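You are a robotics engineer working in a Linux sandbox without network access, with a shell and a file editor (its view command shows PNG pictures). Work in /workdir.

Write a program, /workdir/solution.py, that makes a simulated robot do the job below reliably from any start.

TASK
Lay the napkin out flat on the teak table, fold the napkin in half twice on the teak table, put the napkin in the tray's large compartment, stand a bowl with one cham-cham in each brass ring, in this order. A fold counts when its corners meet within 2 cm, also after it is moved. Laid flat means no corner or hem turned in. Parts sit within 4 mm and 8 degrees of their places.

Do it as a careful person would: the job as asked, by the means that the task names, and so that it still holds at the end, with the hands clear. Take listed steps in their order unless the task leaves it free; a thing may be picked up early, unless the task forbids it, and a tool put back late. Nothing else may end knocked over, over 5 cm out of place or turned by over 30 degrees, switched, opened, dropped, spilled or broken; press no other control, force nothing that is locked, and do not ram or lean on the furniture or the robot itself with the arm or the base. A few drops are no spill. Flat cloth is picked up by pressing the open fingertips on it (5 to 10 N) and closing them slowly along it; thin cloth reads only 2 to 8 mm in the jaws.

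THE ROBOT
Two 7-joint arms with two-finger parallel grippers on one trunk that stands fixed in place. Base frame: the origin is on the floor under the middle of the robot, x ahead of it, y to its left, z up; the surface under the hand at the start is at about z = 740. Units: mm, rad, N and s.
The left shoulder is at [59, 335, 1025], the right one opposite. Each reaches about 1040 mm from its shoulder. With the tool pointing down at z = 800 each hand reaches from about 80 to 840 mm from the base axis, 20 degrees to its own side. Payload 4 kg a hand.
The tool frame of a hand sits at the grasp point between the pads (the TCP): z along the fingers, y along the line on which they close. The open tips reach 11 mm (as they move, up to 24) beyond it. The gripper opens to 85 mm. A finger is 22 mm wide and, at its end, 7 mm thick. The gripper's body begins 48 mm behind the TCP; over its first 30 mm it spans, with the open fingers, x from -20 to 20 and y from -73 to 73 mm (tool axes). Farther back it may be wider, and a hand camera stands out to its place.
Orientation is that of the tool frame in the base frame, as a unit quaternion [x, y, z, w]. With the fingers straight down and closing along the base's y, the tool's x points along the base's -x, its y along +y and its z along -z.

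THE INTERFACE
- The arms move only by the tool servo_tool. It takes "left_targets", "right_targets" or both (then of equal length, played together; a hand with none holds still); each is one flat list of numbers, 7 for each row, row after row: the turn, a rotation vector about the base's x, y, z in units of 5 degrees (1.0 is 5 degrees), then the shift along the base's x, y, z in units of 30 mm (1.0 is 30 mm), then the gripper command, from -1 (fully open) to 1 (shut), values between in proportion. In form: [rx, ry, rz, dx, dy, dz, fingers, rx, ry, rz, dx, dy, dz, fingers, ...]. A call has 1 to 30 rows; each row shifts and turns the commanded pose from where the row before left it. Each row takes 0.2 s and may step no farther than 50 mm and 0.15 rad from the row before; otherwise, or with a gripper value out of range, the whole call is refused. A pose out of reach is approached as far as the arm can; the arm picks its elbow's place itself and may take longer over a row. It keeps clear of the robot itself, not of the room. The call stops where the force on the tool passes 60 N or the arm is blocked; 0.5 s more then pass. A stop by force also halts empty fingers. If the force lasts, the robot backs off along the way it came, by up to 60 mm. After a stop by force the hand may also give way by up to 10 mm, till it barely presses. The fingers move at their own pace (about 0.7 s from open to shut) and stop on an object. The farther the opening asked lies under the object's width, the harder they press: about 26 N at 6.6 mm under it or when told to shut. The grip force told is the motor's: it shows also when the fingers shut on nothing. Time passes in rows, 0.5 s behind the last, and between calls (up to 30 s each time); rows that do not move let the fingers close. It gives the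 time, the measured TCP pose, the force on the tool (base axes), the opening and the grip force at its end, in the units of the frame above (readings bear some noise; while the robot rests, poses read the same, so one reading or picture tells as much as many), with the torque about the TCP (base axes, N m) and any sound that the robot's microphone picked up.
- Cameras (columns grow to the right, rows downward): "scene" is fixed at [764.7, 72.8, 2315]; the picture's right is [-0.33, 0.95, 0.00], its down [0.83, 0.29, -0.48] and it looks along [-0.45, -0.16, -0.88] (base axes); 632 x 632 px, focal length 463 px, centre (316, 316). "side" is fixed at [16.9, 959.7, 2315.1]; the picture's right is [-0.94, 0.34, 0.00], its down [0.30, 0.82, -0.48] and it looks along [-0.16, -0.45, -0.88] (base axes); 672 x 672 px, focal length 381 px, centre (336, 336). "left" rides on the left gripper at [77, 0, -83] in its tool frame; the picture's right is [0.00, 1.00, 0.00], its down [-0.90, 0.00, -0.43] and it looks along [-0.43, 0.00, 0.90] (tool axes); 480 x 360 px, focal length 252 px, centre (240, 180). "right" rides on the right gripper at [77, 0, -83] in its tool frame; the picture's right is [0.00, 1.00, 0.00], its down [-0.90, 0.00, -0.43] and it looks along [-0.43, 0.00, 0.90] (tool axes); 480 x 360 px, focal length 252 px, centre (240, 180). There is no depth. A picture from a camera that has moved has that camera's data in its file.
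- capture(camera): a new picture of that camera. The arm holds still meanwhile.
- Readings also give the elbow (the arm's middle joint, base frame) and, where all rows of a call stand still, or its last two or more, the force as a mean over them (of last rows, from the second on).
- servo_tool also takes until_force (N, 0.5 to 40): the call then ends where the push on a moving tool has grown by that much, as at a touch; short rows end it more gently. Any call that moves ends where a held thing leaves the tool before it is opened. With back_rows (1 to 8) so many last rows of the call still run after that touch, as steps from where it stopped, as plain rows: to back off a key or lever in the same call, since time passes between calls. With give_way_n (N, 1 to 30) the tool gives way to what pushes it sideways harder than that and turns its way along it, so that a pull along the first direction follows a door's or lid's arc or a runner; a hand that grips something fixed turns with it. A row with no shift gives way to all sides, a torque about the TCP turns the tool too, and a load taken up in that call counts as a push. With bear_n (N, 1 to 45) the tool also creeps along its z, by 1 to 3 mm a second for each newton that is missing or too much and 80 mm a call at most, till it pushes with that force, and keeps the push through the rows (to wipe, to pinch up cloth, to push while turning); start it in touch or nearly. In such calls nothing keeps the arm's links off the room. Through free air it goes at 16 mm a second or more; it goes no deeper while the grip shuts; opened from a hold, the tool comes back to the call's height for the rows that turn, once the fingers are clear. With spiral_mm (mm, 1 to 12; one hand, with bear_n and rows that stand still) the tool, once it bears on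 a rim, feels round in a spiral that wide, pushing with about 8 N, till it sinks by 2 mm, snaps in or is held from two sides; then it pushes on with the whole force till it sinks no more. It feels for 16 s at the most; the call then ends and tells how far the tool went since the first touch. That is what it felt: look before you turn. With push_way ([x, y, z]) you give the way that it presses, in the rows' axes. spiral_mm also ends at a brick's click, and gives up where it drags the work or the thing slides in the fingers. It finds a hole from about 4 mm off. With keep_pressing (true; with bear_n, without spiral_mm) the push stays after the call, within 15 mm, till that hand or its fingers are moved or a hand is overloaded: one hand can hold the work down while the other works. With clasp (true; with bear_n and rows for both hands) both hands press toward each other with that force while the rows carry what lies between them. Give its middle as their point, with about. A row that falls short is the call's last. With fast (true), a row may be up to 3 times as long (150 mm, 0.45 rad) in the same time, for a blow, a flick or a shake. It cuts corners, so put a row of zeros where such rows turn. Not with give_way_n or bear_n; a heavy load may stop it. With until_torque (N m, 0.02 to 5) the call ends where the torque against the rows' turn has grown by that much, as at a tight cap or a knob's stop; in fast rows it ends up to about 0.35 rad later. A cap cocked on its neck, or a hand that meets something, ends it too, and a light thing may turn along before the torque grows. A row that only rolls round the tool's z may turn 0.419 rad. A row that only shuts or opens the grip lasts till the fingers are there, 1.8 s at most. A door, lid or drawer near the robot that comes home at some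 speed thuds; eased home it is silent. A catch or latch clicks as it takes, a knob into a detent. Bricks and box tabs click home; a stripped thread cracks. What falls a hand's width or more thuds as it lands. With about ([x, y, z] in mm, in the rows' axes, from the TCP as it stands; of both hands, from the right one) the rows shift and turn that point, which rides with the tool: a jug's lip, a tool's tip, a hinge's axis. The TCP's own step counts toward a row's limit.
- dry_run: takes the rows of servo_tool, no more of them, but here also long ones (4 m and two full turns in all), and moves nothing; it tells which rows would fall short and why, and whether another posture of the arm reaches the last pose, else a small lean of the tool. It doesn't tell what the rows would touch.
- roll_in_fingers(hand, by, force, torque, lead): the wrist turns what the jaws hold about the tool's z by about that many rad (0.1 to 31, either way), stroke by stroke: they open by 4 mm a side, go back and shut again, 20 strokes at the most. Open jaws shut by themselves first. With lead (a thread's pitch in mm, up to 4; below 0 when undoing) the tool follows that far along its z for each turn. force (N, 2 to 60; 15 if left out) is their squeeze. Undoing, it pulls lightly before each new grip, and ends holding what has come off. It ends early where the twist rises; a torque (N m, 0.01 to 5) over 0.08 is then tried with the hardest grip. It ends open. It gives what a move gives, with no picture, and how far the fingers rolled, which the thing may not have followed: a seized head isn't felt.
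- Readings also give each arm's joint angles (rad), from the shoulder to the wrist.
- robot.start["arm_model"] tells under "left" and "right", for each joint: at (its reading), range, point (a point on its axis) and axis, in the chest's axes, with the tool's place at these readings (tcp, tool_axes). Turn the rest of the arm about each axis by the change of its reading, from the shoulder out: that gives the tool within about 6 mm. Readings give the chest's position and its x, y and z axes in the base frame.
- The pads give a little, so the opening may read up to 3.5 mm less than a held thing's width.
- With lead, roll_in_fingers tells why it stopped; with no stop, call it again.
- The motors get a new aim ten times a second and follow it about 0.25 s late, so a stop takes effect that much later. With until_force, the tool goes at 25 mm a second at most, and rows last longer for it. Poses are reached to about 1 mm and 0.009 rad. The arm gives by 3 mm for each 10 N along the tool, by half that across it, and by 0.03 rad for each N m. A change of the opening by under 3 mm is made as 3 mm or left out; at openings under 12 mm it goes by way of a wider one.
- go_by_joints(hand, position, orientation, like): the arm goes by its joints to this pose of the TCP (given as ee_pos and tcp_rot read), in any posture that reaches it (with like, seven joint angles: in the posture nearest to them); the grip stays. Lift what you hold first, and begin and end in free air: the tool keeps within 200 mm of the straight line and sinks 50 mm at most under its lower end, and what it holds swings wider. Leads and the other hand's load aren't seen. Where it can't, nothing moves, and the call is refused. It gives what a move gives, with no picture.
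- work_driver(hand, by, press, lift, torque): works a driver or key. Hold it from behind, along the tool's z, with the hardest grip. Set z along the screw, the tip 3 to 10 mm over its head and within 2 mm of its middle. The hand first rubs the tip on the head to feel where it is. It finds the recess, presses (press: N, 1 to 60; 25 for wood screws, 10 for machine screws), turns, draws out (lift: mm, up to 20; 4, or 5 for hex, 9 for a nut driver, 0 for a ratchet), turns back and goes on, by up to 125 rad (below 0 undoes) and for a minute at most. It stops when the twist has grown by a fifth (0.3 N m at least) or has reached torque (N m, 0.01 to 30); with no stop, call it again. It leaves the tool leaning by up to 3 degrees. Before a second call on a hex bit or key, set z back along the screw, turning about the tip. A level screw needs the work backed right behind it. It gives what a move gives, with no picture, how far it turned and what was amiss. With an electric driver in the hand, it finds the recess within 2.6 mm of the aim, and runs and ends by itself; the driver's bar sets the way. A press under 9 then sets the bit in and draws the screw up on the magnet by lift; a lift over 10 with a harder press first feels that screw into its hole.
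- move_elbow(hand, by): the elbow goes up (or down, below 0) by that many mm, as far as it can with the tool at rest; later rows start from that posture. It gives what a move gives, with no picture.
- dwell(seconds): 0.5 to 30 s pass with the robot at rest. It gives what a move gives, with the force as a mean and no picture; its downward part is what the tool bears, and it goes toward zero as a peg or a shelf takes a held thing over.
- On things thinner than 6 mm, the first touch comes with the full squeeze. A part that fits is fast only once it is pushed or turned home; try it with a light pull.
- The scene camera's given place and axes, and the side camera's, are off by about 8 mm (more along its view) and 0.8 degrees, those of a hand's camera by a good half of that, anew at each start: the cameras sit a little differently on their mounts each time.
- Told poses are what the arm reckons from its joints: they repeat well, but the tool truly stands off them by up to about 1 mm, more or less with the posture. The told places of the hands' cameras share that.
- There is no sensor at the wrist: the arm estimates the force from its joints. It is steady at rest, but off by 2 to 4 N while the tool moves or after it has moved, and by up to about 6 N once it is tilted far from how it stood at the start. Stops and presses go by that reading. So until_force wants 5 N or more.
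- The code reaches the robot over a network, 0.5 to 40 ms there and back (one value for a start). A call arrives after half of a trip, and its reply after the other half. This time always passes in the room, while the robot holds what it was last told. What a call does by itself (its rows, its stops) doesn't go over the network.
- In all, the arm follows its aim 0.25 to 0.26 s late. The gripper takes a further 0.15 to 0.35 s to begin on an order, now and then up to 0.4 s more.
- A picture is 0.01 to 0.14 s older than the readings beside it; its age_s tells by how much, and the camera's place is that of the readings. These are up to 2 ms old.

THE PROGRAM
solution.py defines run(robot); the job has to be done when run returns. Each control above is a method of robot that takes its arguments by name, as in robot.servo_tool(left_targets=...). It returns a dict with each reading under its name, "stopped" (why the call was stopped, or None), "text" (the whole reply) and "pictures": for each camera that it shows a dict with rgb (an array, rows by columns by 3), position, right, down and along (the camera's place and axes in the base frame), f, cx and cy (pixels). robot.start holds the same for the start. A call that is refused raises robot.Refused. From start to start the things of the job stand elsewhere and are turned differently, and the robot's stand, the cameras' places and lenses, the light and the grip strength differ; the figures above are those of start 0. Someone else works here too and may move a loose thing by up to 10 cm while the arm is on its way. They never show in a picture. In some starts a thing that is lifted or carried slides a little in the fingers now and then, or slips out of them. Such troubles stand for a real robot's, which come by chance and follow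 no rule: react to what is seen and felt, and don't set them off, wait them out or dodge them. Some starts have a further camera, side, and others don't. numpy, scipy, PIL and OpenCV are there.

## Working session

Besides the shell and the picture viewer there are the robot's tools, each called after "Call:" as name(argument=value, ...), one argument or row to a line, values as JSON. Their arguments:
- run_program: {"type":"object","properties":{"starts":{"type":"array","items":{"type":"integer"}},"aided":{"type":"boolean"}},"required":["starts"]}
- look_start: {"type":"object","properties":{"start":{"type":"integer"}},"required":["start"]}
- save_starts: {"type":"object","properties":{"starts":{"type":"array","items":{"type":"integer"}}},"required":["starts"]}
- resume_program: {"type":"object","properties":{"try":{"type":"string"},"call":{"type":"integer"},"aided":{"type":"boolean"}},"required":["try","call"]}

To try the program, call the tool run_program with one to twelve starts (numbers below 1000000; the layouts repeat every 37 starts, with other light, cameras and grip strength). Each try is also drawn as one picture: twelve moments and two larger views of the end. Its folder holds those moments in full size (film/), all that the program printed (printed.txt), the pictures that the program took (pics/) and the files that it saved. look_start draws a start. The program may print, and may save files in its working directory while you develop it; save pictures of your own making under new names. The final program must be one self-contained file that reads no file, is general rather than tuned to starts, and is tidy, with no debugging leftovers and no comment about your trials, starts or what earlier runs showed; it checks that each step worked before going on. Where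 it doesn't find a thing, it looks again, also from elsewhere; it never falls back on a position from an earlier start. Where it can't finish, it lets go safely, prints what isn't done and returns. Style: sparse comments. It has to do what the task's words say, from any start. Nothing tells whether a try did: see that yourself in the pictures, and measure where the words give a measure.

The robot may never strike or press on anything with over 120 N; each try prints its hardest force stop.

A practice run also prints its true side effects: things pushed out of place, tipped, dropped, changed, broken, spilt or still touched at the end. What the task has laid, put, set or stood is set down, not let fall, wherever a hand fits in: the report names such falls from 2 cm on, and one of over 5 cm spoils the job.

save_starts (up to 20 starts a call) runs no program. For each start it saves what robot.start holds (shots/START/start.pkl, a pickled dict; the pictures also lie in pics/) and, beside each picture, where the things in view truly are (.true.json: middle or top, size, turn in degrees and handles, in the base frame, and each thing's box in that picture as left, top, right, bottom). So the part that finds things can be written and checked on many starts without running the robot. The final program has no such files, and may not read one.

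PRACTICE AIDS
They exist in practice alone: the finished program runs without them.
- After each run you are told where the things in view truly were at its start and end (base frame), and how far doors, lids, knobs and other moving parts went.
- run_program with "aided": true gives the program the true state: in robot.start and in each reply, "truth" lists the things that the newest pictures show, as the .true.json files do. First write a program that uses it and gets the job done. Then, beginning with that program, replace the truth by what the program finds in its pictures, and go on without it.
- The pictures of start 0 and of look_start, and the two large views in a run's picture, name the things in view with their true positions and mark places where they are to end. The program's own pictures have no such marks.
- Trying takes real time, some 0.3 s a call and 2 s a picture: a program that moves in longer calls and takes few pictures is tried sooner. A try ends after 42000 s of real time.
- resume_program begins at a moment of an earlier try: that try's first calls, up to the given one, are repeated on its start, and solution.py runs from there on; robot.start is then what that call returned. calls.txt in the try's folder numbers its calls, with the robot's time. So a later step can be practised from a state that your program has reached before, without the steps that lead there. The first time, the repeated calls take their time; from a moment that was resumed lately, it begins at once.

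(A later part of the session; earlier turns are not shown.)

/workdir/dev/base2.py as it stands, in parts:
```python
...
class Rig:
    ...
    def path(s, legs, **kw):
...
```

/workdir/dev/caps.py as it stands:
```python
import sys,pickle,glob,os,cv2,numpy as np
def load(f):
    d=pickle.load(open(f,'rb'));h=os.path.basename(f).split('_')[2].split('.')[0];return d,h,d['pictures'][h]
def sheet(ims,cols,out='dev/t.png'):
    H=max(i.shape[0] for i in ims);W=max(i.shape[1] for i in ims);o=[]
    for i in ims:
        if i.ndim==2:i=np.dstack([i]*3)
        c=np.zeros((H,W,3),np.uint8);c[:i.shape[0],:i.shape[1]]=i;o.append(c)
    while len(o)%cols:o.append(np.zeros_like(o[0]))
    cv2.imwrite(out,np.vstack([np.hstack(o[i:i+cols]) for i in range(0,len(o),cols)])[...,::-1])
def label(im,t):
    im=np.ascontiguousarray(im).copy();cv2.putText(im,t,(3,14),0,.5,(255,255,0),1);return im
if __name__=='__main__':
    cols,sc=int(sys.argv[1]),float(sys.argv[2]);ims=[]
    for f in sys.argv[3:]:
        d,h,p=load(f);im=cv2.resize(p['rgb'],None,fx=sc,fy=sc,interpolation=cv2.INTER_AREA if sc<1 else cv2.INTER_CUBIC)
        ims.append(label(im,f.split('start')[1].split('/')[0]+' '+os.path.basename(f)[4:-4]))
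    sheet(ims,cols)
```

View /workdir/dev/t.png

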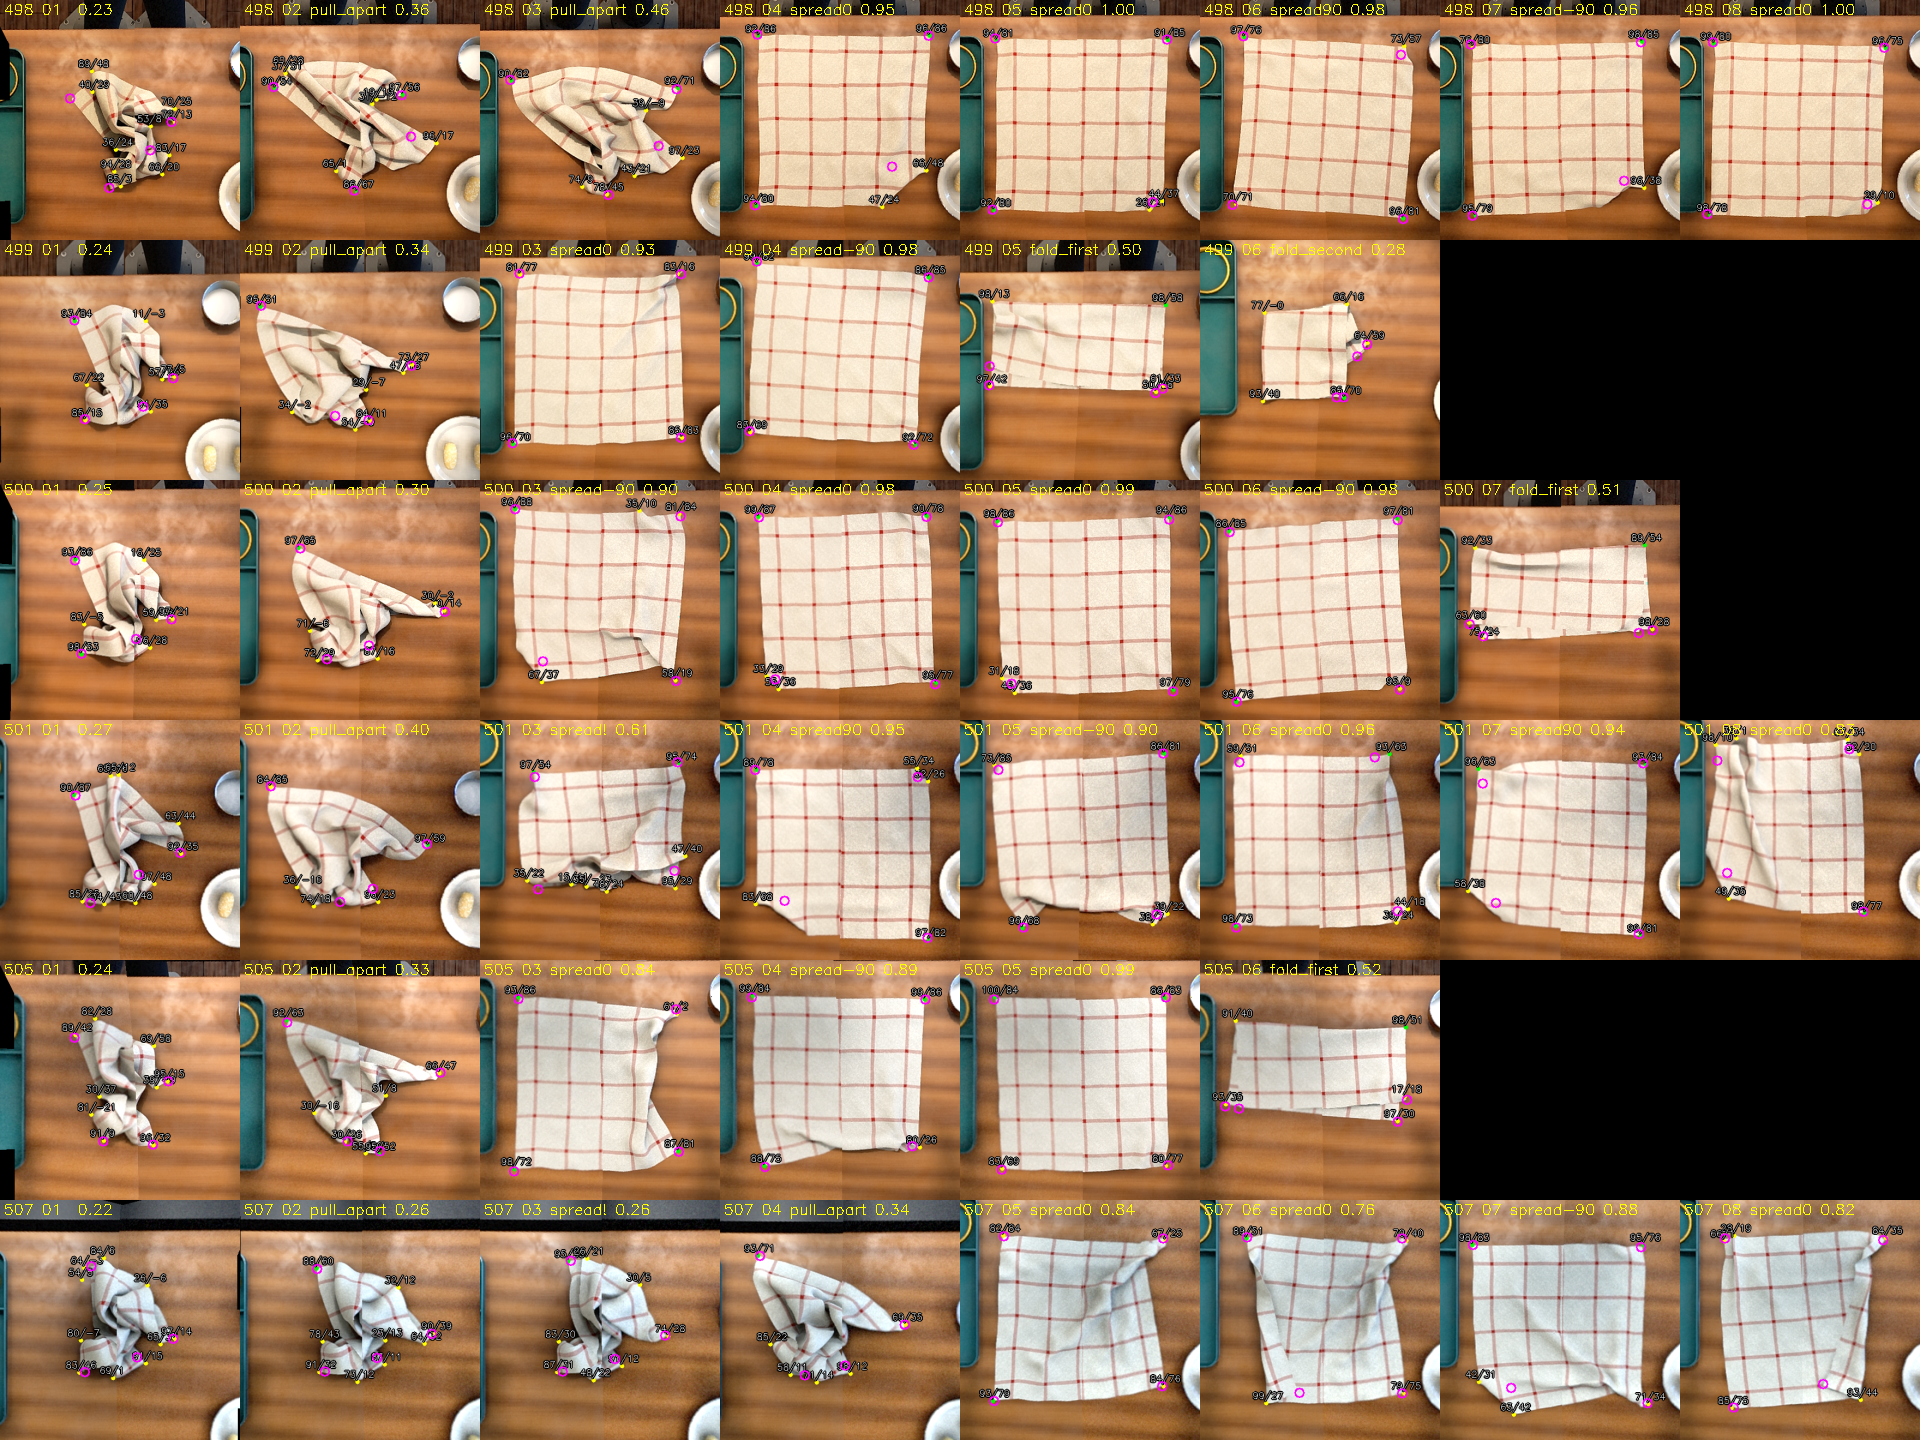

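```bash
cd /workdir && for s in 485 486 491 495 496 497 498 499 500 501 505 507; do echo -n "$s: "; grep -m1 "= table" runs/047_start$s/log.txt | cut -c1-140; done; ls runs/047_start501 | head -50 | tr '\n' ' '; cat shots/20/pics/*scene.true.json | python3 -c "
import json,sys
d=json.load(sys.stdin)
for t in (d if isinstance(d,list) else d['things']): print({k:v for k,v in t.items() if k not in ('box',)})" | cut -c1-250
```

```text
485: = table [ 299.7 -518.6  879.7  436.4] tray [ 328.2 -455.6  634.2 -250.1] plate [610.2 172.9] bowls [367.2 186.4] [407.7 363.4] napkin [529.2
486: = table [ 352.  -523.5  932.   431.5] tray [ 383.5 -450.   689.5 -243. ] plate [686.5 213. ] bowls [527.5 172.5] [403. 354.] napkin [568.7 -
491: = table [ 240.4 -516.7  820.4  438.3] tray [ 277.9 -455.2  582.4 -251.2] plate [478.9 245.3] bowls [300.4 330.8] [325.9 212.3] napkin [387.2
495: = table [ 342.6 -522.6  922.6  432.4] tray [ 383.1 -450.6  687.6 -246.6] plate [698.1 183.9] bowls [500.1 351.9] [407.1 210.9] napkin [555.6
496: = table [ 287.6 -526.3  867.6  428.7] tray [ 335.6 -454.3  640.1 -248.8] plate [604.1 133.7] bowls [374.6 207.2] [445.1 370.7] napkin [446. 
497: = table [ 386.  -473.5  966.   481.5] tray [ 432.5 -403.   737.  -196. ] plate [657.5 192.5] bowls [509.  213.5] [500. 350.] napkin [598.2 -
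498: = table [ 388.  -469.5  968.   485.5] tray [ 434.5 -399.   739.  -193.5] plate [691.  229.5] bowls [457.  214.5] [413.5 378. ] napkin [555.4
499: = table [ 335.7 -568.4  915.7  386.6] tray [ 383.7 -502.4  689.7 -295.4] plate [662.7 109.6] bowls [394.2 127.6] [520.2 256.6] napkin [491.4
500: = table [ 343.3 -562.8  923.3  392.2] tray [ 379.3 -504.3  685.3 -298.8] plate [562.3 208.2] bowls [412.3 302.7] [418.3 143.7] napkin [ 536.
501: = table [ 194.  -567.5  774.   387.5] tray [ 231.5 -504.5  536.  -299. ] plate [534.5  98.5] bowls [354.5 223. ] [335.  116.5] napkin [413.3
505: = table [ 236.  -421.5  816.   533.5] tray [ 278.  -349.5  582.5 -144. ] plate [462.5 354. ] bowls [306.5 276. ] [320.  454.5] napkin [425.7
507: = table [ 197.  -478.5  777.   476.5] tray [ 231.5 -405.   539.  -199.5] plate [554.  244.5] bowls [333.5 262.5] [332. 396.] napkin [348.4  
calls.txt cap_000_left_survey.pkl cap_001_right_survey.pkl cap_002_left_survey.pkl cap_003_right_survey.pkl cap_004_left_push_plate.pkl cap_005_left_look_at_napkin.pkl cap_006_right_look_at_napkin.pkl cap_007_left_look_at_napkin.pkl cap_008_right_look_at_napkin.pkl cap_009_left_look_at_napkin.pkl cap_010_right_look_at_napkin.pkl cap_011_left_look_at_napkin.pkl cap_012_right_look_at_napkin.pkl cap_013_left_look_at_napkin.pkl cap_014_right_look_at_napkin.pkl cap_015_left_look_at_napkin.pkl cap_016_right_look_at_napkin.pkl cap_017_left_look_at_napkin.pkl cap_018_right_look_at_napkin.pkl cap_019_left_look_at_napkin.pkl cap_020_right_look_at_napkin.pkl cap_021_left_survey.pkl cap_022_right_survey.pkl cap_023_left_survey.pkl cap_024_right_survey.pkl cap_025_left_find_bowl.pkl cap_026_left_find_loose_sweet.pkl cap_027_left_find_loose_sweet.pkl cap_028_left_fill.pkl cap_029_left_find_bowl.pkl cap_030_left_find_bowl.pkl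 cap_031_left_find_loose_sweet.pkl cap_032_left_find_loose_sweet.pkl cap_033_left_fill.pkl cap_034_left_find_bowl.pkl cap_035_right_find_places.pkl cap_036_right_find_bowl.pkl cap_037_right_move_bowl.pkl cap_038_right_move_bowl.pkl cap_039_right_find_bowl.pkl cap_040_right_find_bowl.pkl cap_041_right_move_bowl.pkl cap_042_right_move_bowl.pkl cap_043_right_find_bowl.pkl cap_044_right_find_bowl.pkl cap_045_right_find_bowl.pkl cloth_01.pkl cloth_02.pkl cloth_03.pkl {'name': 'napkin', 'centre': [434.0, -92.0, 766.0], 'corners': [[319.0, -65.0, 741.0], [331.0, -172.0, 741.0], [524.0, -158.0, 746.0], [436.0, 20.0, 741.0]], 'top_z': 822.0, 'own_corners': [[528.0, -145.0, 741.0], [476.0, -56.0, 741.0], [436.0, 20.0,
{'name': 'teak table', 'top': [483.0, -92.0, 740.0], 'size': [955.0, 580.0], 'yaw': 90.0}
{'name': "tray's large compartment", 'top': [434.0, -400.0, 744.0], 'size': [202.0, 200.0], 'yaw': 90.0}
{'name': 'steel katori bowl', 'centre': [350.0, 220.0, 754.0], 'size': [76.0, 74.0, 28.0], 'yaw': -6.0, 'tilt': 0, 'foot_top_z': [740.0, 768.0]}
{'name': 'coconut cham-cham', 'centre': [542.0, 121.0, 755.0], 'size': [46.0, 24.0, 20.0], 'yaw': 163.0, 'tilt': 0, 'foot_top_z': [745.0, 765.0]}
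{'name': 'steel katori bowl', 'centre': [331.0, 114.0, 754.0], 'size': [76.0, 74.0, 28.0], 'yaw': -77.0, 'tilt': 0, 'foot_top_z': [740.0, 768.0]}
{'name': 'coconut cham-cham', 'centre': [525.0, 69.0, 755.0], 'size': [46.0, 24.0, 20.0], 'yaw': 163.0, 'tilt': 0, 'foot_top_z': [745.0, 765.0]}
{'name': 'sweets plate', 'centre': [534.0, 95.0, 748.0], 'size': [140.0, 140.0, 16.0], 'yaw': 73.0, 'tilt': 0, 'foot_top_z': [740.0, 756.0]}
{'name': 'teal tray', 'centre': [383.0, -400.0, 749.0], 'size': [210.0, 310.0, 18.0], 'yaw': -90.0, 'tilt': 0, 'foot_top_z': [740.0, 758.0]}
{'name': 'chrome bezel', 'centre': [515.0, 472.0, 743.0], 'size': [52.0, 52.0, 7.0], 'yaw': -90.0, 'tilt': 0, 'foot_top_z': [740.0, 747.0]}
{'name': 'stove knob', 'centre': [605.0, 475.0, 751.0], 'size': [40.0, 40.0, 22.0], 'yaw': -55.0, 'tilt': 0, 'foot_top_z': [740.0, 762.0]}
{'name': 'large brass crown', 'centre': [405.0, 505.0, 747.0], 'size': [84.0, 84.0, 15.0], 'yaw': -90.0, 'tilt': 0, 'foot_top_z': [740.0, 755.0]}
```

```bash
cd /workdir && for s in 485 486 495 496 499; do echo "== $s"; awk '/> fold_second/{f=1} f{print} /= TRUE \[/{if(f){exit}}' runs/047_start$s/log.txt | grep -v cap_ | cut -c1-230; done
```

```text
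== 485
> fold_second
 > pinch {'right': array([ 510.4,  -70.9,  744.8, -180.8,   18. ,   -0.2,   46. ]), 'left': array([387.7, -70.1, 746.9,  -0.8,  30. ,  -0.4,  46. ])}
  #48 servo 90.8 l [378.9 -69.7 860. ] F[ 0.7 -0.7 -0.9] w45.2/0.2 r [505.  -70.2 861.5] F[-0.7  1.4  0.6] w45.2/0.0  
  #49 servo 92.1 l [378.4 -69.8 791.9] F[ 1.3 -1.5 -0.8] w45.2/0.0 r [504.8 -70.3 791.4] F[ 0.9  1.1 -0.1] w45.2/0.1  
  #50 servo 93.6 l [378.8 -70.  765.6] F[1.3 0.5 2.4] w45.2/0.7 r [505.4 -70.3 765.9] F[-0.7  0.2  4.4] w45.6/0.8  
  #51 servo 103.6 l [377.9 -70.7 766.8] F[ 2.2 -1.   2.9] w6.4/5.2 r [504.9 -70.2 768.1] F[-0.3 -0.9  6. ] w1.6/40.3  
  #52 servo 104.7 l [377.9 -70.7 766.8] F[ 2.3 -1.1  3. ] w6.4/5.5 r [504.9 -70.2 768.1] F[-0.2 -0.8  6. ] w1.6/38.9  
  #53 servo 105.8 l [377.9 -70.7 766.8] F[ 2.2 -1.   2.9] w6.4/5.6 r [504.9 -70.2 768.1] F[-0.4 -0.8  5.9] w1.6/40.1  
  #54 servo 106.9 l [377.9 -70.7 766.8] F[ 2.2 -1.1  2.8] w6.4/5.4 r [504.9 -70.2 768.1] F[-0.2 -0.9  6.2] w1.6/39.8  
  #55 servo 108.4 l [377.7 -69.9 772.8] F[ 1.7 -1.3 -1.1] w2.0/40.1 r [504.6 -70.5 772.7] F[-0.5 -0.7 -0.3] w1.6/40.4  
  #56 servo 109.3 l [377.  -69.7 789.7] F[ 0.5 -1.4 -2.3] w2.0/39.6 r [504.8 -69.9 790.7] F[ 0.   1.4 -0.8] w1.6/39.8  
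 #57 servo 115.8 l [466.8 -76.1 865.3] F[ 1.4 -0.8 -1.3] w2.0/39.6 r [594.3 -74.8 867.4] F[-0.1  1.2  0. ] w1.6/39.9  
 #58 servo 118.4 l [ 467.4 -175.5  780.4] F[ 1.3  0.7 -1.6] w2.0/39.3 r [ 594.3 -174.3  782. ] F[0.2 0.9 1.1] w1.6/39.6  
 #59 servo 120.7 l [ 467.3 -218.4  828. ] F[ 0.1 -1.  -2.7] w24.0/0.1 r [ 594.3 -216.7  829.3] F[ 0.2  1.3 -1.5] w23.6/0.0  
> look_at_napkin
 #60 servo 121.6 l [ 467.9 -218.   861.4] F[ 1.1 -1.1 -1.3] w24.0/0.0 r [ 594.6 -217.1  864.7] F[ 0.7  1.1 -1.4] w23.6/0.0  
 #61 servo 125.3 l [541.   59.8 985.8] F[ 0.4 -0.5 -1. ] w85.2/0.0 r [ 540.7 -253.3  986.2] F[ 1.2  0.4 -1.5] w85.2/0.1  
= cloth [ 516.8 -104.7] area 0.335 True flat False rect [212.5 215.1] quad [[460, -197], [619, -192], [606, -54], [372, 36]] [([458, -201], 0.81, 0.06), ([612, -190], 0.77, 0.16), ([617, -51], 0.96, 0.12), ([584, -32], 0.69, 0.78)
= TRUE [[615, -51, 741], [585, -32, 741], [480, 14, 741], [469, -74, 741]] 0.32 775.0 meet [36, 115, 89, 148, 150, 123]
== 486
> fold_second
 > pinch {'right': array([ 566.8,  -52.1,  744.8, -178.4,   18. ,    0.5,   46. ]), 'left': array([444.7, -52.4, 746.9,   1.6,  30. ,   0.8,  46. ])}
  #107 servo 209.8 l [438.3 -53.  860.7] F[ 0.6 -1.3  0.4] w45.2/0.1 r [562.4 -50.9 862. ] F[ 0.3 -0.3 -1. ] w45.9/0.1  
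  #108 servo 211.2 l [438.  -53.  792.5] F[ 0.3 -0.2  0.7] w45.2/0.1 r [562.3 -50.8 792.3] F[ 1.5 -1.1  0.7] w45.9/0.1  
  #109 servo 212.7 l [438.2 -53.2 765.2] F[-0.4 -1.8  2.3] w45.2/0.8 r [562.7 -50.8 765.4] F[ 0.9 -0.4  2.9] w45.9/0.7  
  #110 servo 221.8 l [437.3 -53.3 767.1] F[-0.3 -0.1  3.2] w2.3/34.0 r [561.6 -50.  768.1] F[-0.2  1.1  6.3] w6.3/7.6  
  #111 servo 222.9 l [437.3 -53.3 767.1] F[-0.3 -0.1  3.3] w2.3/33.6 r [561.6 -50.  768.1] F[-0.3  1.2  6.3] w6.3/7.2  
  #112 servo 224.1 l [437.3 -53.3 767.1] F[-0.3 -0.1  3.3] w2.3/34.2 r [561.6 -50.  768.1] F[-0.2  1.2  6.3] w6.3/7.4  
  #113 servo 225.2 l [437.3 -53.3 767.1] F[-0.3 -0.1  3.2] w2.3/33.2 r [561.6 -50.  768.1] F[-0.3  1.2  6.3] w6.3/7.0  
  #114 servo 226.7 l [437.4 -53.  773. ] F[ 0.3 -0.5 -1.3] w2.3/33.8 r [561.5 -51.  773.5] F[-0.4 -0.1  1.6] w2.6/34.3  
  #115 servo 227.6 l [436.8 -52.7 789.9] F[ 1.8 -0.1 -0.2] w2.3/33.9 r [561.6 -51.8 789.8] F[ 1.  -0.1 -1.2] w2.3/33.8  
 #116 servo 234.1 l [525.1 -80.6 854. ] F[-0.1 -2.1 -0.4] w2.3/33.5 r [649.  -81.9 855.1] F[ 0.7 -0.3 -0.1] w2.3/34.0  
 #117 servo 236.5 l [ 525.1 -166.5  781.4] F[ 1.4 -0.5  0.3] w2.3/34.2 r [ 649.4 -168.3  781.6] F[1.  0.6 0.1] w2.3/34.2  
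 #118 servo 238.8 l [ 524.7 -209.   829.2] F[ 0.1 -0.9 -0.5] w24.4/0.2 r [ 649.1 -212.1  828.5] F[ 0.7  0.2 -0.8] w23.8/0.1  
> look_at_napkin
 #119 servo 239.5 l [ 524.7 -208.   861.4] F[ 0.  -0.5  0.5] w24.4/0.1 r [ 650.1 -211.6  864.3] F[ 0.8 -0.5 -0.5] w23.8/0.0  
 #120 servo 243.2 l [598.   66.7 986.1] F[-0.2 -0.9 -0.3] w85.1/0.1 r [ 596.  -246.   986.4] F[ 1.2  0.2 -0.8] w84.8/0.1  
= cloth [ 588.9 -116.1] area 0.272 True flat False rect [161. 174.] quad [[509, -193], [667, -197], [675, -38], [500, -36]] [([508, -193], 0.96, -0.13), ([669, -196], 0.97, 0.51), ([665, -38], 0.76, 0.29), ([526, -37], 0.6, 0.61),
= TRUE [[661, -48, 741], [673, -54, 743], [666, -34, 746], [646, -46, 742]] 0.28 760.0 meet [14, 21, 24, 15, 16, 28]
== 495
> fold_second
 > pinch {'right': array([ 552.3,  -63.8,  744.8, -179.1,   18. ,    0.3,   46. ]), 'left': array([429.7, -63.2, 746.9,   0.9,  30. ,   0.5,  46. ])}
  #49 servo 94.8 l [419.7 -64.1 858.8] F[ 1.1  2.8 -0.3] w46.4/0.1 r [546.5 -64.4 861. ] F[-0.4  0.1  0.2] w45.2/0.1  
  #50 servo 96.2 l [419.4 -63.6 791. ] F[-0.1  0.7 -0.2] w46.4/0.2 r [546.3 -63.9 791.3] F[-0.2  0.1 -0.7] w45.2/0.0  
  #51 servo 97.7 l [420.1 -64.4 765.1] F[-0.4  1.3  3.6] w46.8/0.3 r [546.8 -63.8 765.6] F[-1.  -0.9  3.6] w45.6/0.5  
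  #52 servo 111.4 l [419.2 -64.5 767. ] F[ 1.4 -1.6  3.4] w6.8/4.1 r [546.7 -63.7 767.5] F[ 0.2 -2.6  3.4] w2.0/37.9  
  #53 servo 112.5 l [419.2 -64.5 767. ] F[ 1.6 -1.5  3.5] w6.8/3.9 r [546.7 -63.7 767.5] F[ 0.  -2.7  3.5] w2.0/38.5  
  #54 servo 113.6 l [419.2 -64.5 767. ] F[ 1.7 -1.7  3.5] w6.8/3.8 r [546.7 -63.7 767.5] F[ 0.1 -2.7  3.6] w2.0/38.9  
  #55 servo 114.8 l [419.2 -64.5 767. ] F[ 1.8 -1.6  3.3] w6.8/3.8 r [546.7 -63.7 767.5] F[ 0.3 -2.5  3.4] w2.0/38.9  
  #56 servo 116.2 l [418.8 -64.4 771.7] F[ 0.3  2.6 -1.4] w2.4/37.5 r [545.1 -63.9 772.8] F[ 0.  -1.8 -1.6] w2.0/38.7  
  #57 servo 117.1 l [418.7 -63.7 789.3] F[ 1.4  1.3 -1.2] w2.4/38.4 r [546.4 -63.7 789.9] F[-2.2 -0.2 -2.6] w2.0/38.0  
 #58 servo 123.8 l [521.4 -71.9 865. ] F[-0.1  0.5 -2.4] w2.4/37.8 r [648.5 -73.7 866.3] F[-1.1  1.3  0.2] w2.0/38.9  
 #59 servo 126.3 l [ 520.8 -171.3  780.1] F[ 0.5  0.3 -0.8] w2.4/37.9 r [ 648.  -172.9  781.3] F[-0.8  0.4 -2. ] w2.0/38.6  
 #60 servo 128.6 l [ 521.  -214.1  828.1] F[-0.3  0.4 -2. ] w24.4/0.0 r [ 648.8 -215.9  828.7] F[-1.4  0.3 -1.2] w24.0/0.0  
> look_at_napkin
 #61 servo 130.1 l [ 521.  -213.5  860.8] F[-0.3  0.8 -1.1] w24.4/0.0 r [ 648.4 -216.1  862.6] F[-1.5 -0.1 -0.2] w24.0/0.1  
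 #62 servo 133.8 l [594.   61.9 984.9] F[0.4 0.  2.5] w84.8/0.0 r [ 594.6 -250.7  984.7] F[-0.4  0.6 -0.8] w84.8/0.1  
= cloth [ 581.5 -112.5] area 0.307 True flat False rect [192.6 200.3] quad [[513, -201], [670, -199], [670, -9], [484, -30]] [([509, -200], 0.88, -0.01), ([670, -199], 0.97, 0.31), ([673, -61], 0.71, 0.2), ([591, 1], 0.98, 0.8), (
= TRUE [[673, -55, 741], [656, -49, 741], [591, 1, 741], [573, -45, 741]] 0.3 777.0 meet [18, 82, 49, 100, 99, 83]
== 496
> fold_second
 > pinch {'right': array([ 504.5,  -67.6,  744.8, -179. ,   18. ,    0.3,   46. ]), 'left': array([382.3, -68. , 746.9,   1. ,  30. ,   0.5,  46. ])}
  #56 servo 105.8 l [373.1 -66.7 859.5] F[-0.6 -1.7  1.3] w45.2/0.0 r [498.4 -68.1 861.5] F[-1.   0.5  1.6] w45.6/0.0  
  #57 servo 107.1 l [372.7 -66.5 792.1] F[-0.8 -1.7  1.2] w45.6/0.0 r [498.7 -67.4 791.4] F[-1.1 -0.4  1.9] w45.6/0.1  
  #58 servo 108.7 l [373.3 -67.6 765.7] F[-0.3 -0.5  4. ] w45.6/0.4 r [499.5 -67.7 765.7] F[ 1.  -1.4  5.4] w45.6/0.3  
  #59 servo 117.6 l [373.  -67.7 767.1] F[-0.3 -1.7  7.7] w1.6/25.7 r [498.2 -66.2 768.6] F[ 0.2 -0.4  7.5] w8.0/10.4  
  #60 servo 118.8 l [373.  -67.7 767.1] F[-0.3 -1.7  7.6] w1.6/25.6 r [498.2 -66.2 768.6] F[ 0.2 -0.4  7.5] w8.0/9.9  
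  #61 servo 119.9 l [373.  -67.7 767.1] F[-0.5 -1.6  7.6] w1.6/25.5 r [498.2 -66.2 768.6] F[ 0.2 -0.4  7.5] w8.0/10.1  
  #62 servo 121.0 l [373.  -67.7 767.1] F[-0.4 -1.5  7.7] w1.6/26.4 r [498.2 -66.2 768.6] F[ 0.3 -0.4  7.5] w8.0/9.7  
  #63 servo 121.9 l [372.7 -66.7 772.5] F[ 0.  -2.8  1.1] w1.6/25.8 r [497.6 -67.6 772.1] F[ 0.5 -0.9  1.4] w6.0/4.6  
  #64 servo 123.3 l [372.5 -66.7 789.1] F[ 0.3 -1.5  0.3] w1.6/25.9 r [497.4 -67.9 789.3] F[-0.1 -0.6  0.1] w3.2/25.8  
 #65 servo 129.8 l [474.3 -72.3 865.3] F[-0.2 -1.3  1.9] w1.6/25.9 r [599.3 -75.3 866.2] F[ 0.4 -0.7  2.2] w3.2/24.9  
 #66 servo 132.4 l [ 474.  -171.8  780.9] F[ 0.3 -2.3  0.1] w1.6/25.5 r [ 599.2 -174.6  781.9] F[-1.4  1.4  3.1] w3.2/26.2  
 #67 servo 134.7 l [ 474.  -214.4  828.4] F[ 0.3 -2.3  0.2] w23.6/0.0 r [ 599.8 -217.8  827.8] F[0.7 0.5 0.3] w24.4/0.1  
> look_at_napkin
 #68 servo 135.4 l [ 474.1 -214.6  861.5] F[ 0.8 -0.2  1. ] w23.6/0.0 r [ 599.8 -217.6  863.8] F[ 0.2 -0.2  0.8] w24.4/0.0  
 #69 servo 139.1 l [547.3  62.2 986.5] F[-1.1  0.  -0.1] w85.2/0.0 r [ 546.  -253.1  985.2] F[ 0.5 -0.4  0.6] w85.2/0.0  
= cloth [ 540. -131.] area 0.269 True flat False rect [162.1 164. ] quad [[457, -209], [618, -215], [620, -50], [462, -50]] [([471, -208], 0.6, -0.2), ([618, -215], 0.98, 0.44), ([612, -51], 0.66, 0.54), ([462, -52], 0.92, 0.62)]
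= TRUE [[620, -65, 741], [614, -61, 744], [613, -52, 741], [611, -54, 741]] 0.26 767.0 meet [8, 10, 3, 14, 15, 8]
== 499
> fold_second
 > pinch {'right': array([ 538.9, -127.7,  744.8, -181.3,   18. ,   -0.4,   46. ]), 'left': array([ 418.9, -119.2,  746.9,   -1.3,   30. ,   -0.7,   46. ])}
  #81 servo 151.8 l [ 410.5 -118.7  858.7] F[-2.4  0.1  0. ] w45.6/0.0 r [ 534.2 -127.6  860.8] F[-0.3  0.7 -2.5] w46.0/0.1  
  #82 servo 153.1 l [ 410.  -118.   791.3] F[-2.5  1.6 -2. ] w45.6/0.1 r [ 534.2 -127.8  790.3] F[-0.9 -0.5 -2.8] w46.0/0.1  
  #83 servo 154.6 l [ 410.3 -118.8  765.1] F[-1.6  1.1  4.2] w45.6/1.0 r [ 535.  -127.3  765.4] F[-2.2 -0.1  3.5] w46.0/0.8  
  #84 servo 168.3 l [ 408.6 -119.3  766.5] F[-4.   0.2  0.7] w2.8/29.7 r [ 534.1 -126.6  767.8] F[-0.8  0.8  2.5] w4.4/3.8  
  #85 servo 169.5 l [ 408.6 -119.3  766.5] F[-4.   0.2  0.6] w2.8/29.5 r [ 534.1 -126.6  767.8] F[-0.9  0.9  2.3] w4.4/3.9  
  #86 servo 170.6 l [ 408.6 -119.3  766.5] F[-4.   0.2  0.7] w2.8/30.6 r [ 534.1 -126.6  767.8] F[-0.8  0.6  2.4] w4.4/2.9  
  #87 servo 171.7 l [ 408.6 -119.3  766.5] F[-4.   0.2  0.6] w2.8/29.9 r [ 534.1 -126.6  767.8] F[-1.   0.7  2.3] w4.4/3.0  
  #88 servo 173.1 l [ 409.1 -118.5  773.5] F[-2.3 -0.4 -2.8] w2.8/29.7 r [ 533.1 -127.5  772.8] F[ 0.3 -0.9 -4.1] w2.0/30.1  
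  #89 servo 174.1 l [ 409.3 -117.8  789.8] F[-1.5 -0.1 -1.8] w2.8/29.2 r [ 533.7 -127.9  790.7] F[-0.2  0.1 -3.6] w2.0/30.3  
 #90 servo 180.8 l [ 523.6 -101.6  874. ] F[-1.   0.5 -1. ] w2.8/30.0 r [ 648.4 -108.5  874.6] F[ 0.2  0.  -0.7] w2.0/30.4  
 #91 servo 183.7 l [ 523.7 -216.7  780.1] F[-1.5 -0.8 -0.1] w2.8/29.9 r [ 649.  -223.2  780.6] F[-1.2  1.  -1.9] w2.0/29.8  
 #92 servo 186.0 l [ 524.  -259.7  828.8] F[-1.2  2.1 -1.4] w23.6/0.2 r [ 648.6 -265.9  828.5] F[-0.8  2.3 -5.8] w24.0/0.0  
> look_at_napkin
 #93 servo 186.7 l [ 523.4 -258.8  860.7] F[-2.2 -0.5 -3.1] w23.6/0.0 r [ 648.6 -266.   863.2] F[-1.2  1.8 -4.1] w24.0/0.1  
 #94 servo 190.5 l [596.1  15.1 985.9] F[-1.4  1.1 -1. ] w85.2/0.1 r [ 595.8 -298.5  985.3] F[-0.9  2.1 -0.2] w85.2/0.0  
= cloth [ 579.6 -163.4] area 0.292 True flat False rect [175.1 195.5] quad [[507, -249], [668, -248], [662, -107], [487, -48]] [([507, -245], 0.77, -0.0), ([669, -248], 0.93, 0.4), ([663, -99], 0.85, 0.7), ([563, -56], 0.64, 0.59)
= TRUE [[587, -75, 741], [662, -113, 747], [662, -100, 757], [565, -57, 752]] 0.28 770.0 meet [84, 16, 106, 30, 81, 112]
```

```bash
cd /workdir && for s in 485 486 495 496 499; do ls runs/047_start$s/cloth_*.pkl | tr '\n' ' '; echo; done; python3 dev/cl.py 5 380 runs/047_start485/cloth_04.pkl runs/047_start486/cloth_07.pkl runs/047_start495/cloth_04.pkl runs/047_start496/cloth_04.pkl runs/047_start499/cloth_05.pkl runs/047_start485/cloth_05.pkl runs/047_start486/cloth_08.pkl runs/047_start495/cloth_05.pkl runs/047_start496/cloth_05.pkl runs/047_start499/cloth_06.pkl
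```

```text
runs/047_start485/cloth_01.pkl runs/047_start485/cloth_02.pkl runs/047_start485/cloth_03.pkl runs/047_start485/cloth_04.pkl runs/047_start485/cloth_05.pkl 
runs/047_start486/cloth_01.pkl runs/047_start486/cloth_02.pkl runs/047_start486/cloth_03.pkl runs/047_start486/cloth_04.pkl runs/047_start486/cloth_05.pkl runs/047_start486/cloth_06.pkl runs/047_start486/cloth_07.pkl runs/047_start486/cloth_08.pkl runs/047_start486/cloth_09.pkl 
runs/047_start495/cloth_01.pkl runs/047_start495/cloth_02.pkl runs/047_start495/cloth_03.pkl runs/047_start495/cloth_04.pkl runs/047_start495/cloth_05.pkl 
runs/047_start496/cloth_01.pkl runs/047_start496/cloth_02.pkl runs/047_start496/cloth_03.pkl runs/047_start496/cloth_04.pkl runs/047_start496/cloth_05.pkl runs/047_start496/cloth_06.pkl 
runs/047_start499/cloth_01.pkl runs/047_start499/cloth_02.pkl runs/047_start499/cloth_03.pkl runs/047_start499/cloth_04.pkl runs/047_start499/cloth_05.pkl runs/047_start499/cloth_06.pkl 
```

View /workdir/dev/t.png

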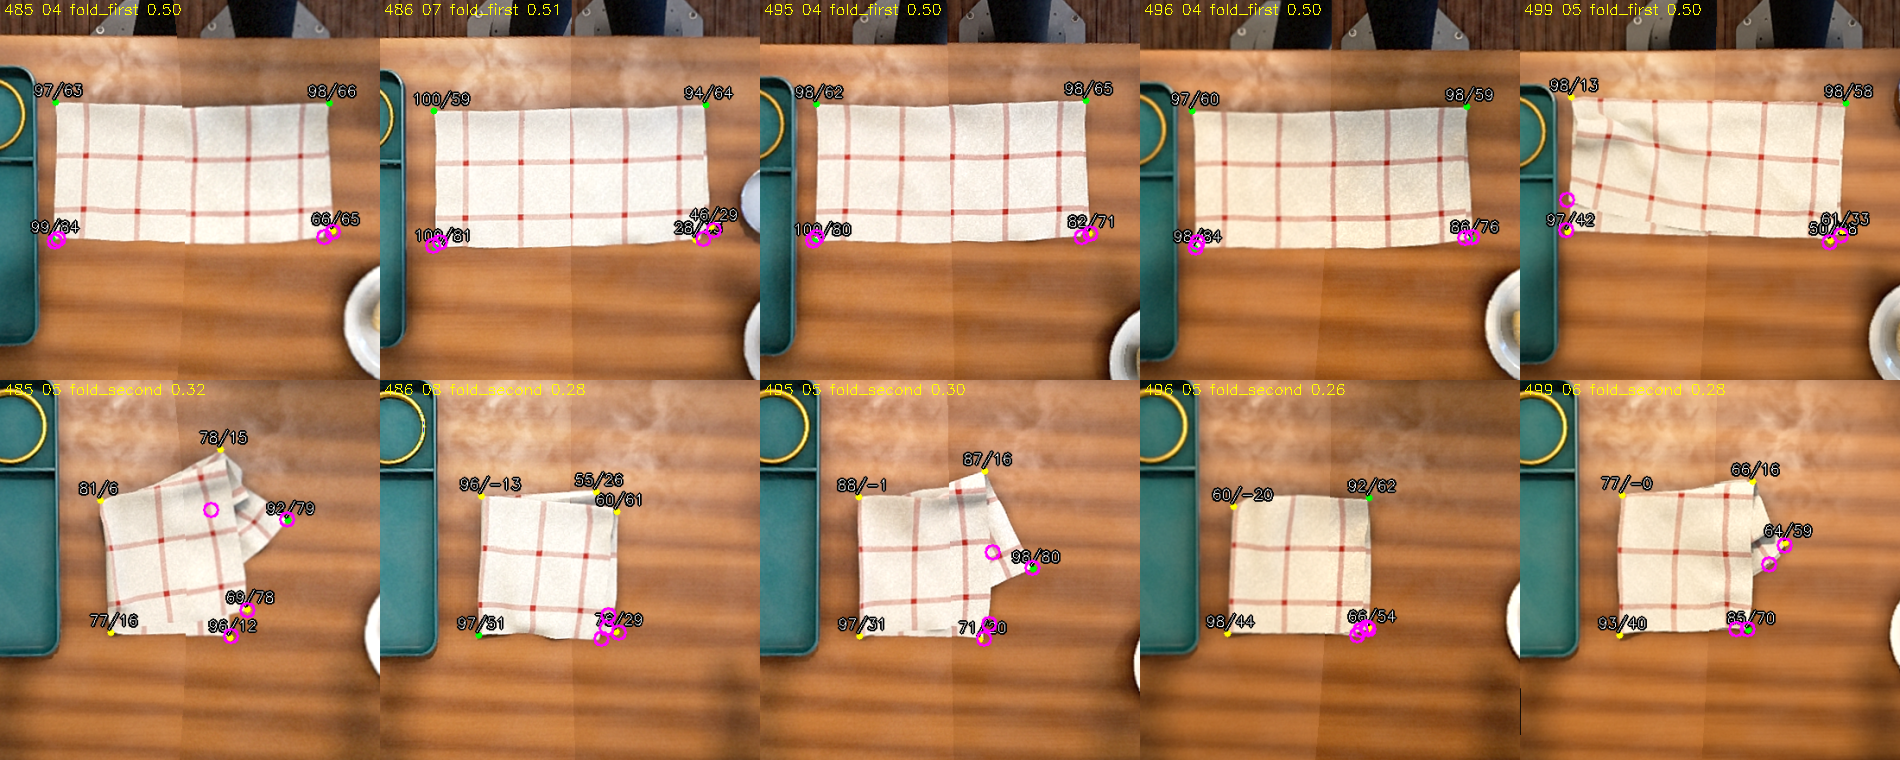

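```bash
cd /workdir
cat dev/caps.py dev/off.py | head -80
cat > dev/zc.py <<'E'
import sys,pickle,cv2,numpy as np
sys.path.insert(0,'/workdir/dev')
from caps import sheet,label
ims=[]
for a in sys.argv[2:]:
    f,x,y=a.split(':');d=pickle.load(open(f,'rb'));c=(np.array([float(x),float(y)])-d['origin']).astype(int)
    im=np.pad(d['rgb'].astype('f'),((60,60),(60,60),(0,0)))[c[0]:c[0]+120,c[1]:c[1]+120]
    im=cv2.resize((255*np.clip(im/np.percentile(im,99),0,1)**1.3).astype('u1'),(360,360),interpolation=cv2.INTER_CUBIC)
    for q in d['truth'][0]['own_corners']: cv2.circle(im,tuple(int(3*v) for v in (np.array(q[:2])-[float(x),float(y)]+60)[::-1]),4,(255,0,255),1)
    ims.append(label(im,f.split('start')[1][:3]+f[-7:-4]+' '+d['after']))
sheet(ims,int(sys.argv[1]))
E
for s in 498 500 501; do grep "= TRUE \[" runs/047_start$s/log.txt | cut -c1-120; echo; done
```

```text
import sys,pickle,glob,os,cv2,numpy as np
def load(f):
    d=pickle.load(open(f,'rb'));h=os.path.basename(f).split('_')[2].split('.')[0];return d,h,d['pictures'][h]
def sheet(ims,cols,out='dev/t.png'):
    H=max(i.shape[0] for i in ims);W=max(i.shape[1] for i in ims);o=[]
    for i in ims:
        if i.ndim==2:i=np.dstack([i]*3)
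        c=np.zeros((H,W,3),np.uint8);c[:i.shape[0],:i.shape[1]]=i;o.append(c)
    while len(o)%cols:o.append(np.zeros_like(o[0]))
    cv2.imwrite(out,np.vstack([np.hstack(o[i:i+cols]) for i in range(0,len(o),cols)])[...,::-1])
def label(im,t):
    im=np.ascontiguousarray(im).copy();cv2.putText(im,t,(3,14),0,.5,(255,255,0),1);return im
if __name__=='__main__':
    cols,sc=int(sys.argv[1]),float(sys.argv[2]);ims=[]
    for f in sys.argv[3:]:
        d,h,p=load(f);im=cv2.resize(p['rgb'],None,fx=sc,fy=sc,interpolation=cv2.INTER_AREA if sc<1 else cv2.INTER_CUBIC)
        ims.append(label(im,f.split('start')[1].split('/')[0]+' '+os.path.basename(f)[4:-4]))
    sheet(ims,cols)
import sys;sys.path.insert(0,'/workdir/dev')
from vt import *
for p in ('p2','p3','p4'): exec(open(f'/workdir/dev/{p}.py').read())
def folder(run):
    d=pickle.load(open(sorted(glob.glob(run+'/state_*.pkl'))[0],'rb'));sc=Scene(None)
    for k in ('table','tray','plate','bowls','napkin'): setattr(sc,k,d[k])
    return Folder(sc,None)
= TRUE [[679, -40, 741], [610, 35, 741], [558, 74, 741], [515, -112, 741]] 0.23 811.0 meet [102, 65, 191, 179, 166, 175]
= TRUE [[691, -9, 741], [592, 95, 741], [516, 78, 741], [501, -157, 741]] 0.36 793.0 meet [144, 78, 235, 241, 195, 268]
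= TRUE [[690, 9, 741], [600, 101, 741], [496, 134, 742], [479, -171, 741]] 0.46 790.0 meet [129, 109, 305, 277, 231, 298
= TRUE [[734, -173, 741], [663, 78, 741], [423, 145, 741], [421, -169, 741]] 0.95 751.0 meet [261, 249, 314, 313, 445, 3
= TRUE [[742, -178, 741], [728, 116, 741], [430, 142, 741], [428, -173, 741]] 1.0 747.0 meet [294, 299, 315, 314, 447, 4
= TRUE [[759, 135, 741], [458, 131, 741], [424, -158, 741], [733, -178, 741]] 0.98 751.0 meet [301, 291, 310, 314, 445, 
= TRUE [[753, -178, 741], [689, 100, 750], [435, 131, 741], [439, -181, 741]] 0.96 761.0 meet [285, 256, 312, 314, 443, 
= TRUE [[750, -187, 741], [732, 106, 741], [445, 137, 742], [435, -177, 741]] 1.0 748.0 meet [294, 289, 314, 315, 445, 4

= TRUE [[634, -182, 741], [607, -82, 741], [571, -17, 743], [463, -194, 741]] 0.25 809.0 meet [104, 74, 207, 171, 177, 1
= TRUE [[646, -173, 741], [621, -96, 741], [559, 43, 741], [443, -222, 741]] 0.3 796.0 meet [81, 152, 289, 209, 233, 218
= TRUE [[366, -265, 741], [645, -214, 741], [681, 30, 749], [379, 38, 741]] 0.9 761.0 meet [284, 247, 302, 303, 432, 366
= TRUE [[381, -258, 741], [678, -228, 741], [687, 65, 743], [380, 49, 741]] 0.98 750.0 meet [299, 293, 307, 307, 445, 40
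= TRUE [[390, -260, 741], [686, -235, 741], [700, 61, 743], [385, 54, 741]] 0.99 747.0 meet [297, 296, 315, 314, 446, 41
= TRUE [[386, 33, 741], [408, -275, 741], [719, -262, 741], [697, 37, 741]] 0.98 752.0 meet [309, 311, 300, 311, 445, 42
= TRUE [[561, 60, 741], [572, -250, 752], [550, -275, 742], [566, 35, 742]] 0.51 758.0 meet [310, 35, 310, 26, 335, 285]

= TRUE [[528, -145, 741], [476, -56, 741], [436, 20, 741], [331, -172, 741]] 0.27 822.0 meet [103, 86, 219, 199, 189, 18
= TRUE [[526, -126, 741], [502, -66, 741], [420, 33, 741], [314, -253, 741]] 0.4 792.0 meet [65, 129, 305, 247, 191, 265
= TRUE [[545, -237, 741], [511, 13, 741], [312, 20, 741], [339, -242, 742]] 0.61 792.0 meet [252, 199, 263, 206, 347, 30
= TRUE [[634, 38, 741], [339, 20, 741], [326, -278, 741], [566, -225, 741]] 0.95 761.0 meet [296, 298, 246, 272, 441, 33
= TRUE [[615, -226, 751], [591, 17, 741], [296, 29, 741], [326, -273, 751]] 0.9 770.0 meet [244, 295, 304, 293, 409, 393
= TRUE [[615, -277, 741], [585, 19, 741], [303, -23, 741], [312, -270, 746]] 0.96 760.0 meet [298, 285, 247, 303, 402, 3
= TRUE [[627, 22, 741], [314, 30, 741], [351, -265, 741], [570, -241, 747]] 0.94 763.0 meet [313, 297, 220, 269, 398, 37
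= TRUE [[586, -7, 741], [288, -33, 741], [309, -275, 741], [515, -256, 741]] 0.83 770.0 meet [299, 243, 207, 259, 385, 3
```

```bash
cd /workdir && r=runs/047_start; python3 dev/zc.py 5 ${r}498/cloth_04.pkl:690:100 ${r}498/cloth_05.pkl:728:116 ${r}498/cloth_06.pkl:458:131 ${r}498/cloth_07.pkl:700:100 ${r}498/cloth_08.pkl:732:106 ${r}500/cloth_03.pkl:655:-224 ${r}500/cloth_04.pkl:678:-228 ${r}500/cloth_05.pkl:686:-235 ${r}500/cloth_06.pkl:697:37 ${r}501/cloth_04.pkl:339:20  ${r}501/cloth_04.pkl:580:-240 ${r}501/cloth_05.pkl:591:17 ${r}501/cloth_06.pkl:585:19 ${r}501/cloth_06.pkl:303:-13 ${r}501/cloth_07.pkl:341:-255
```

```text
(no output)
```

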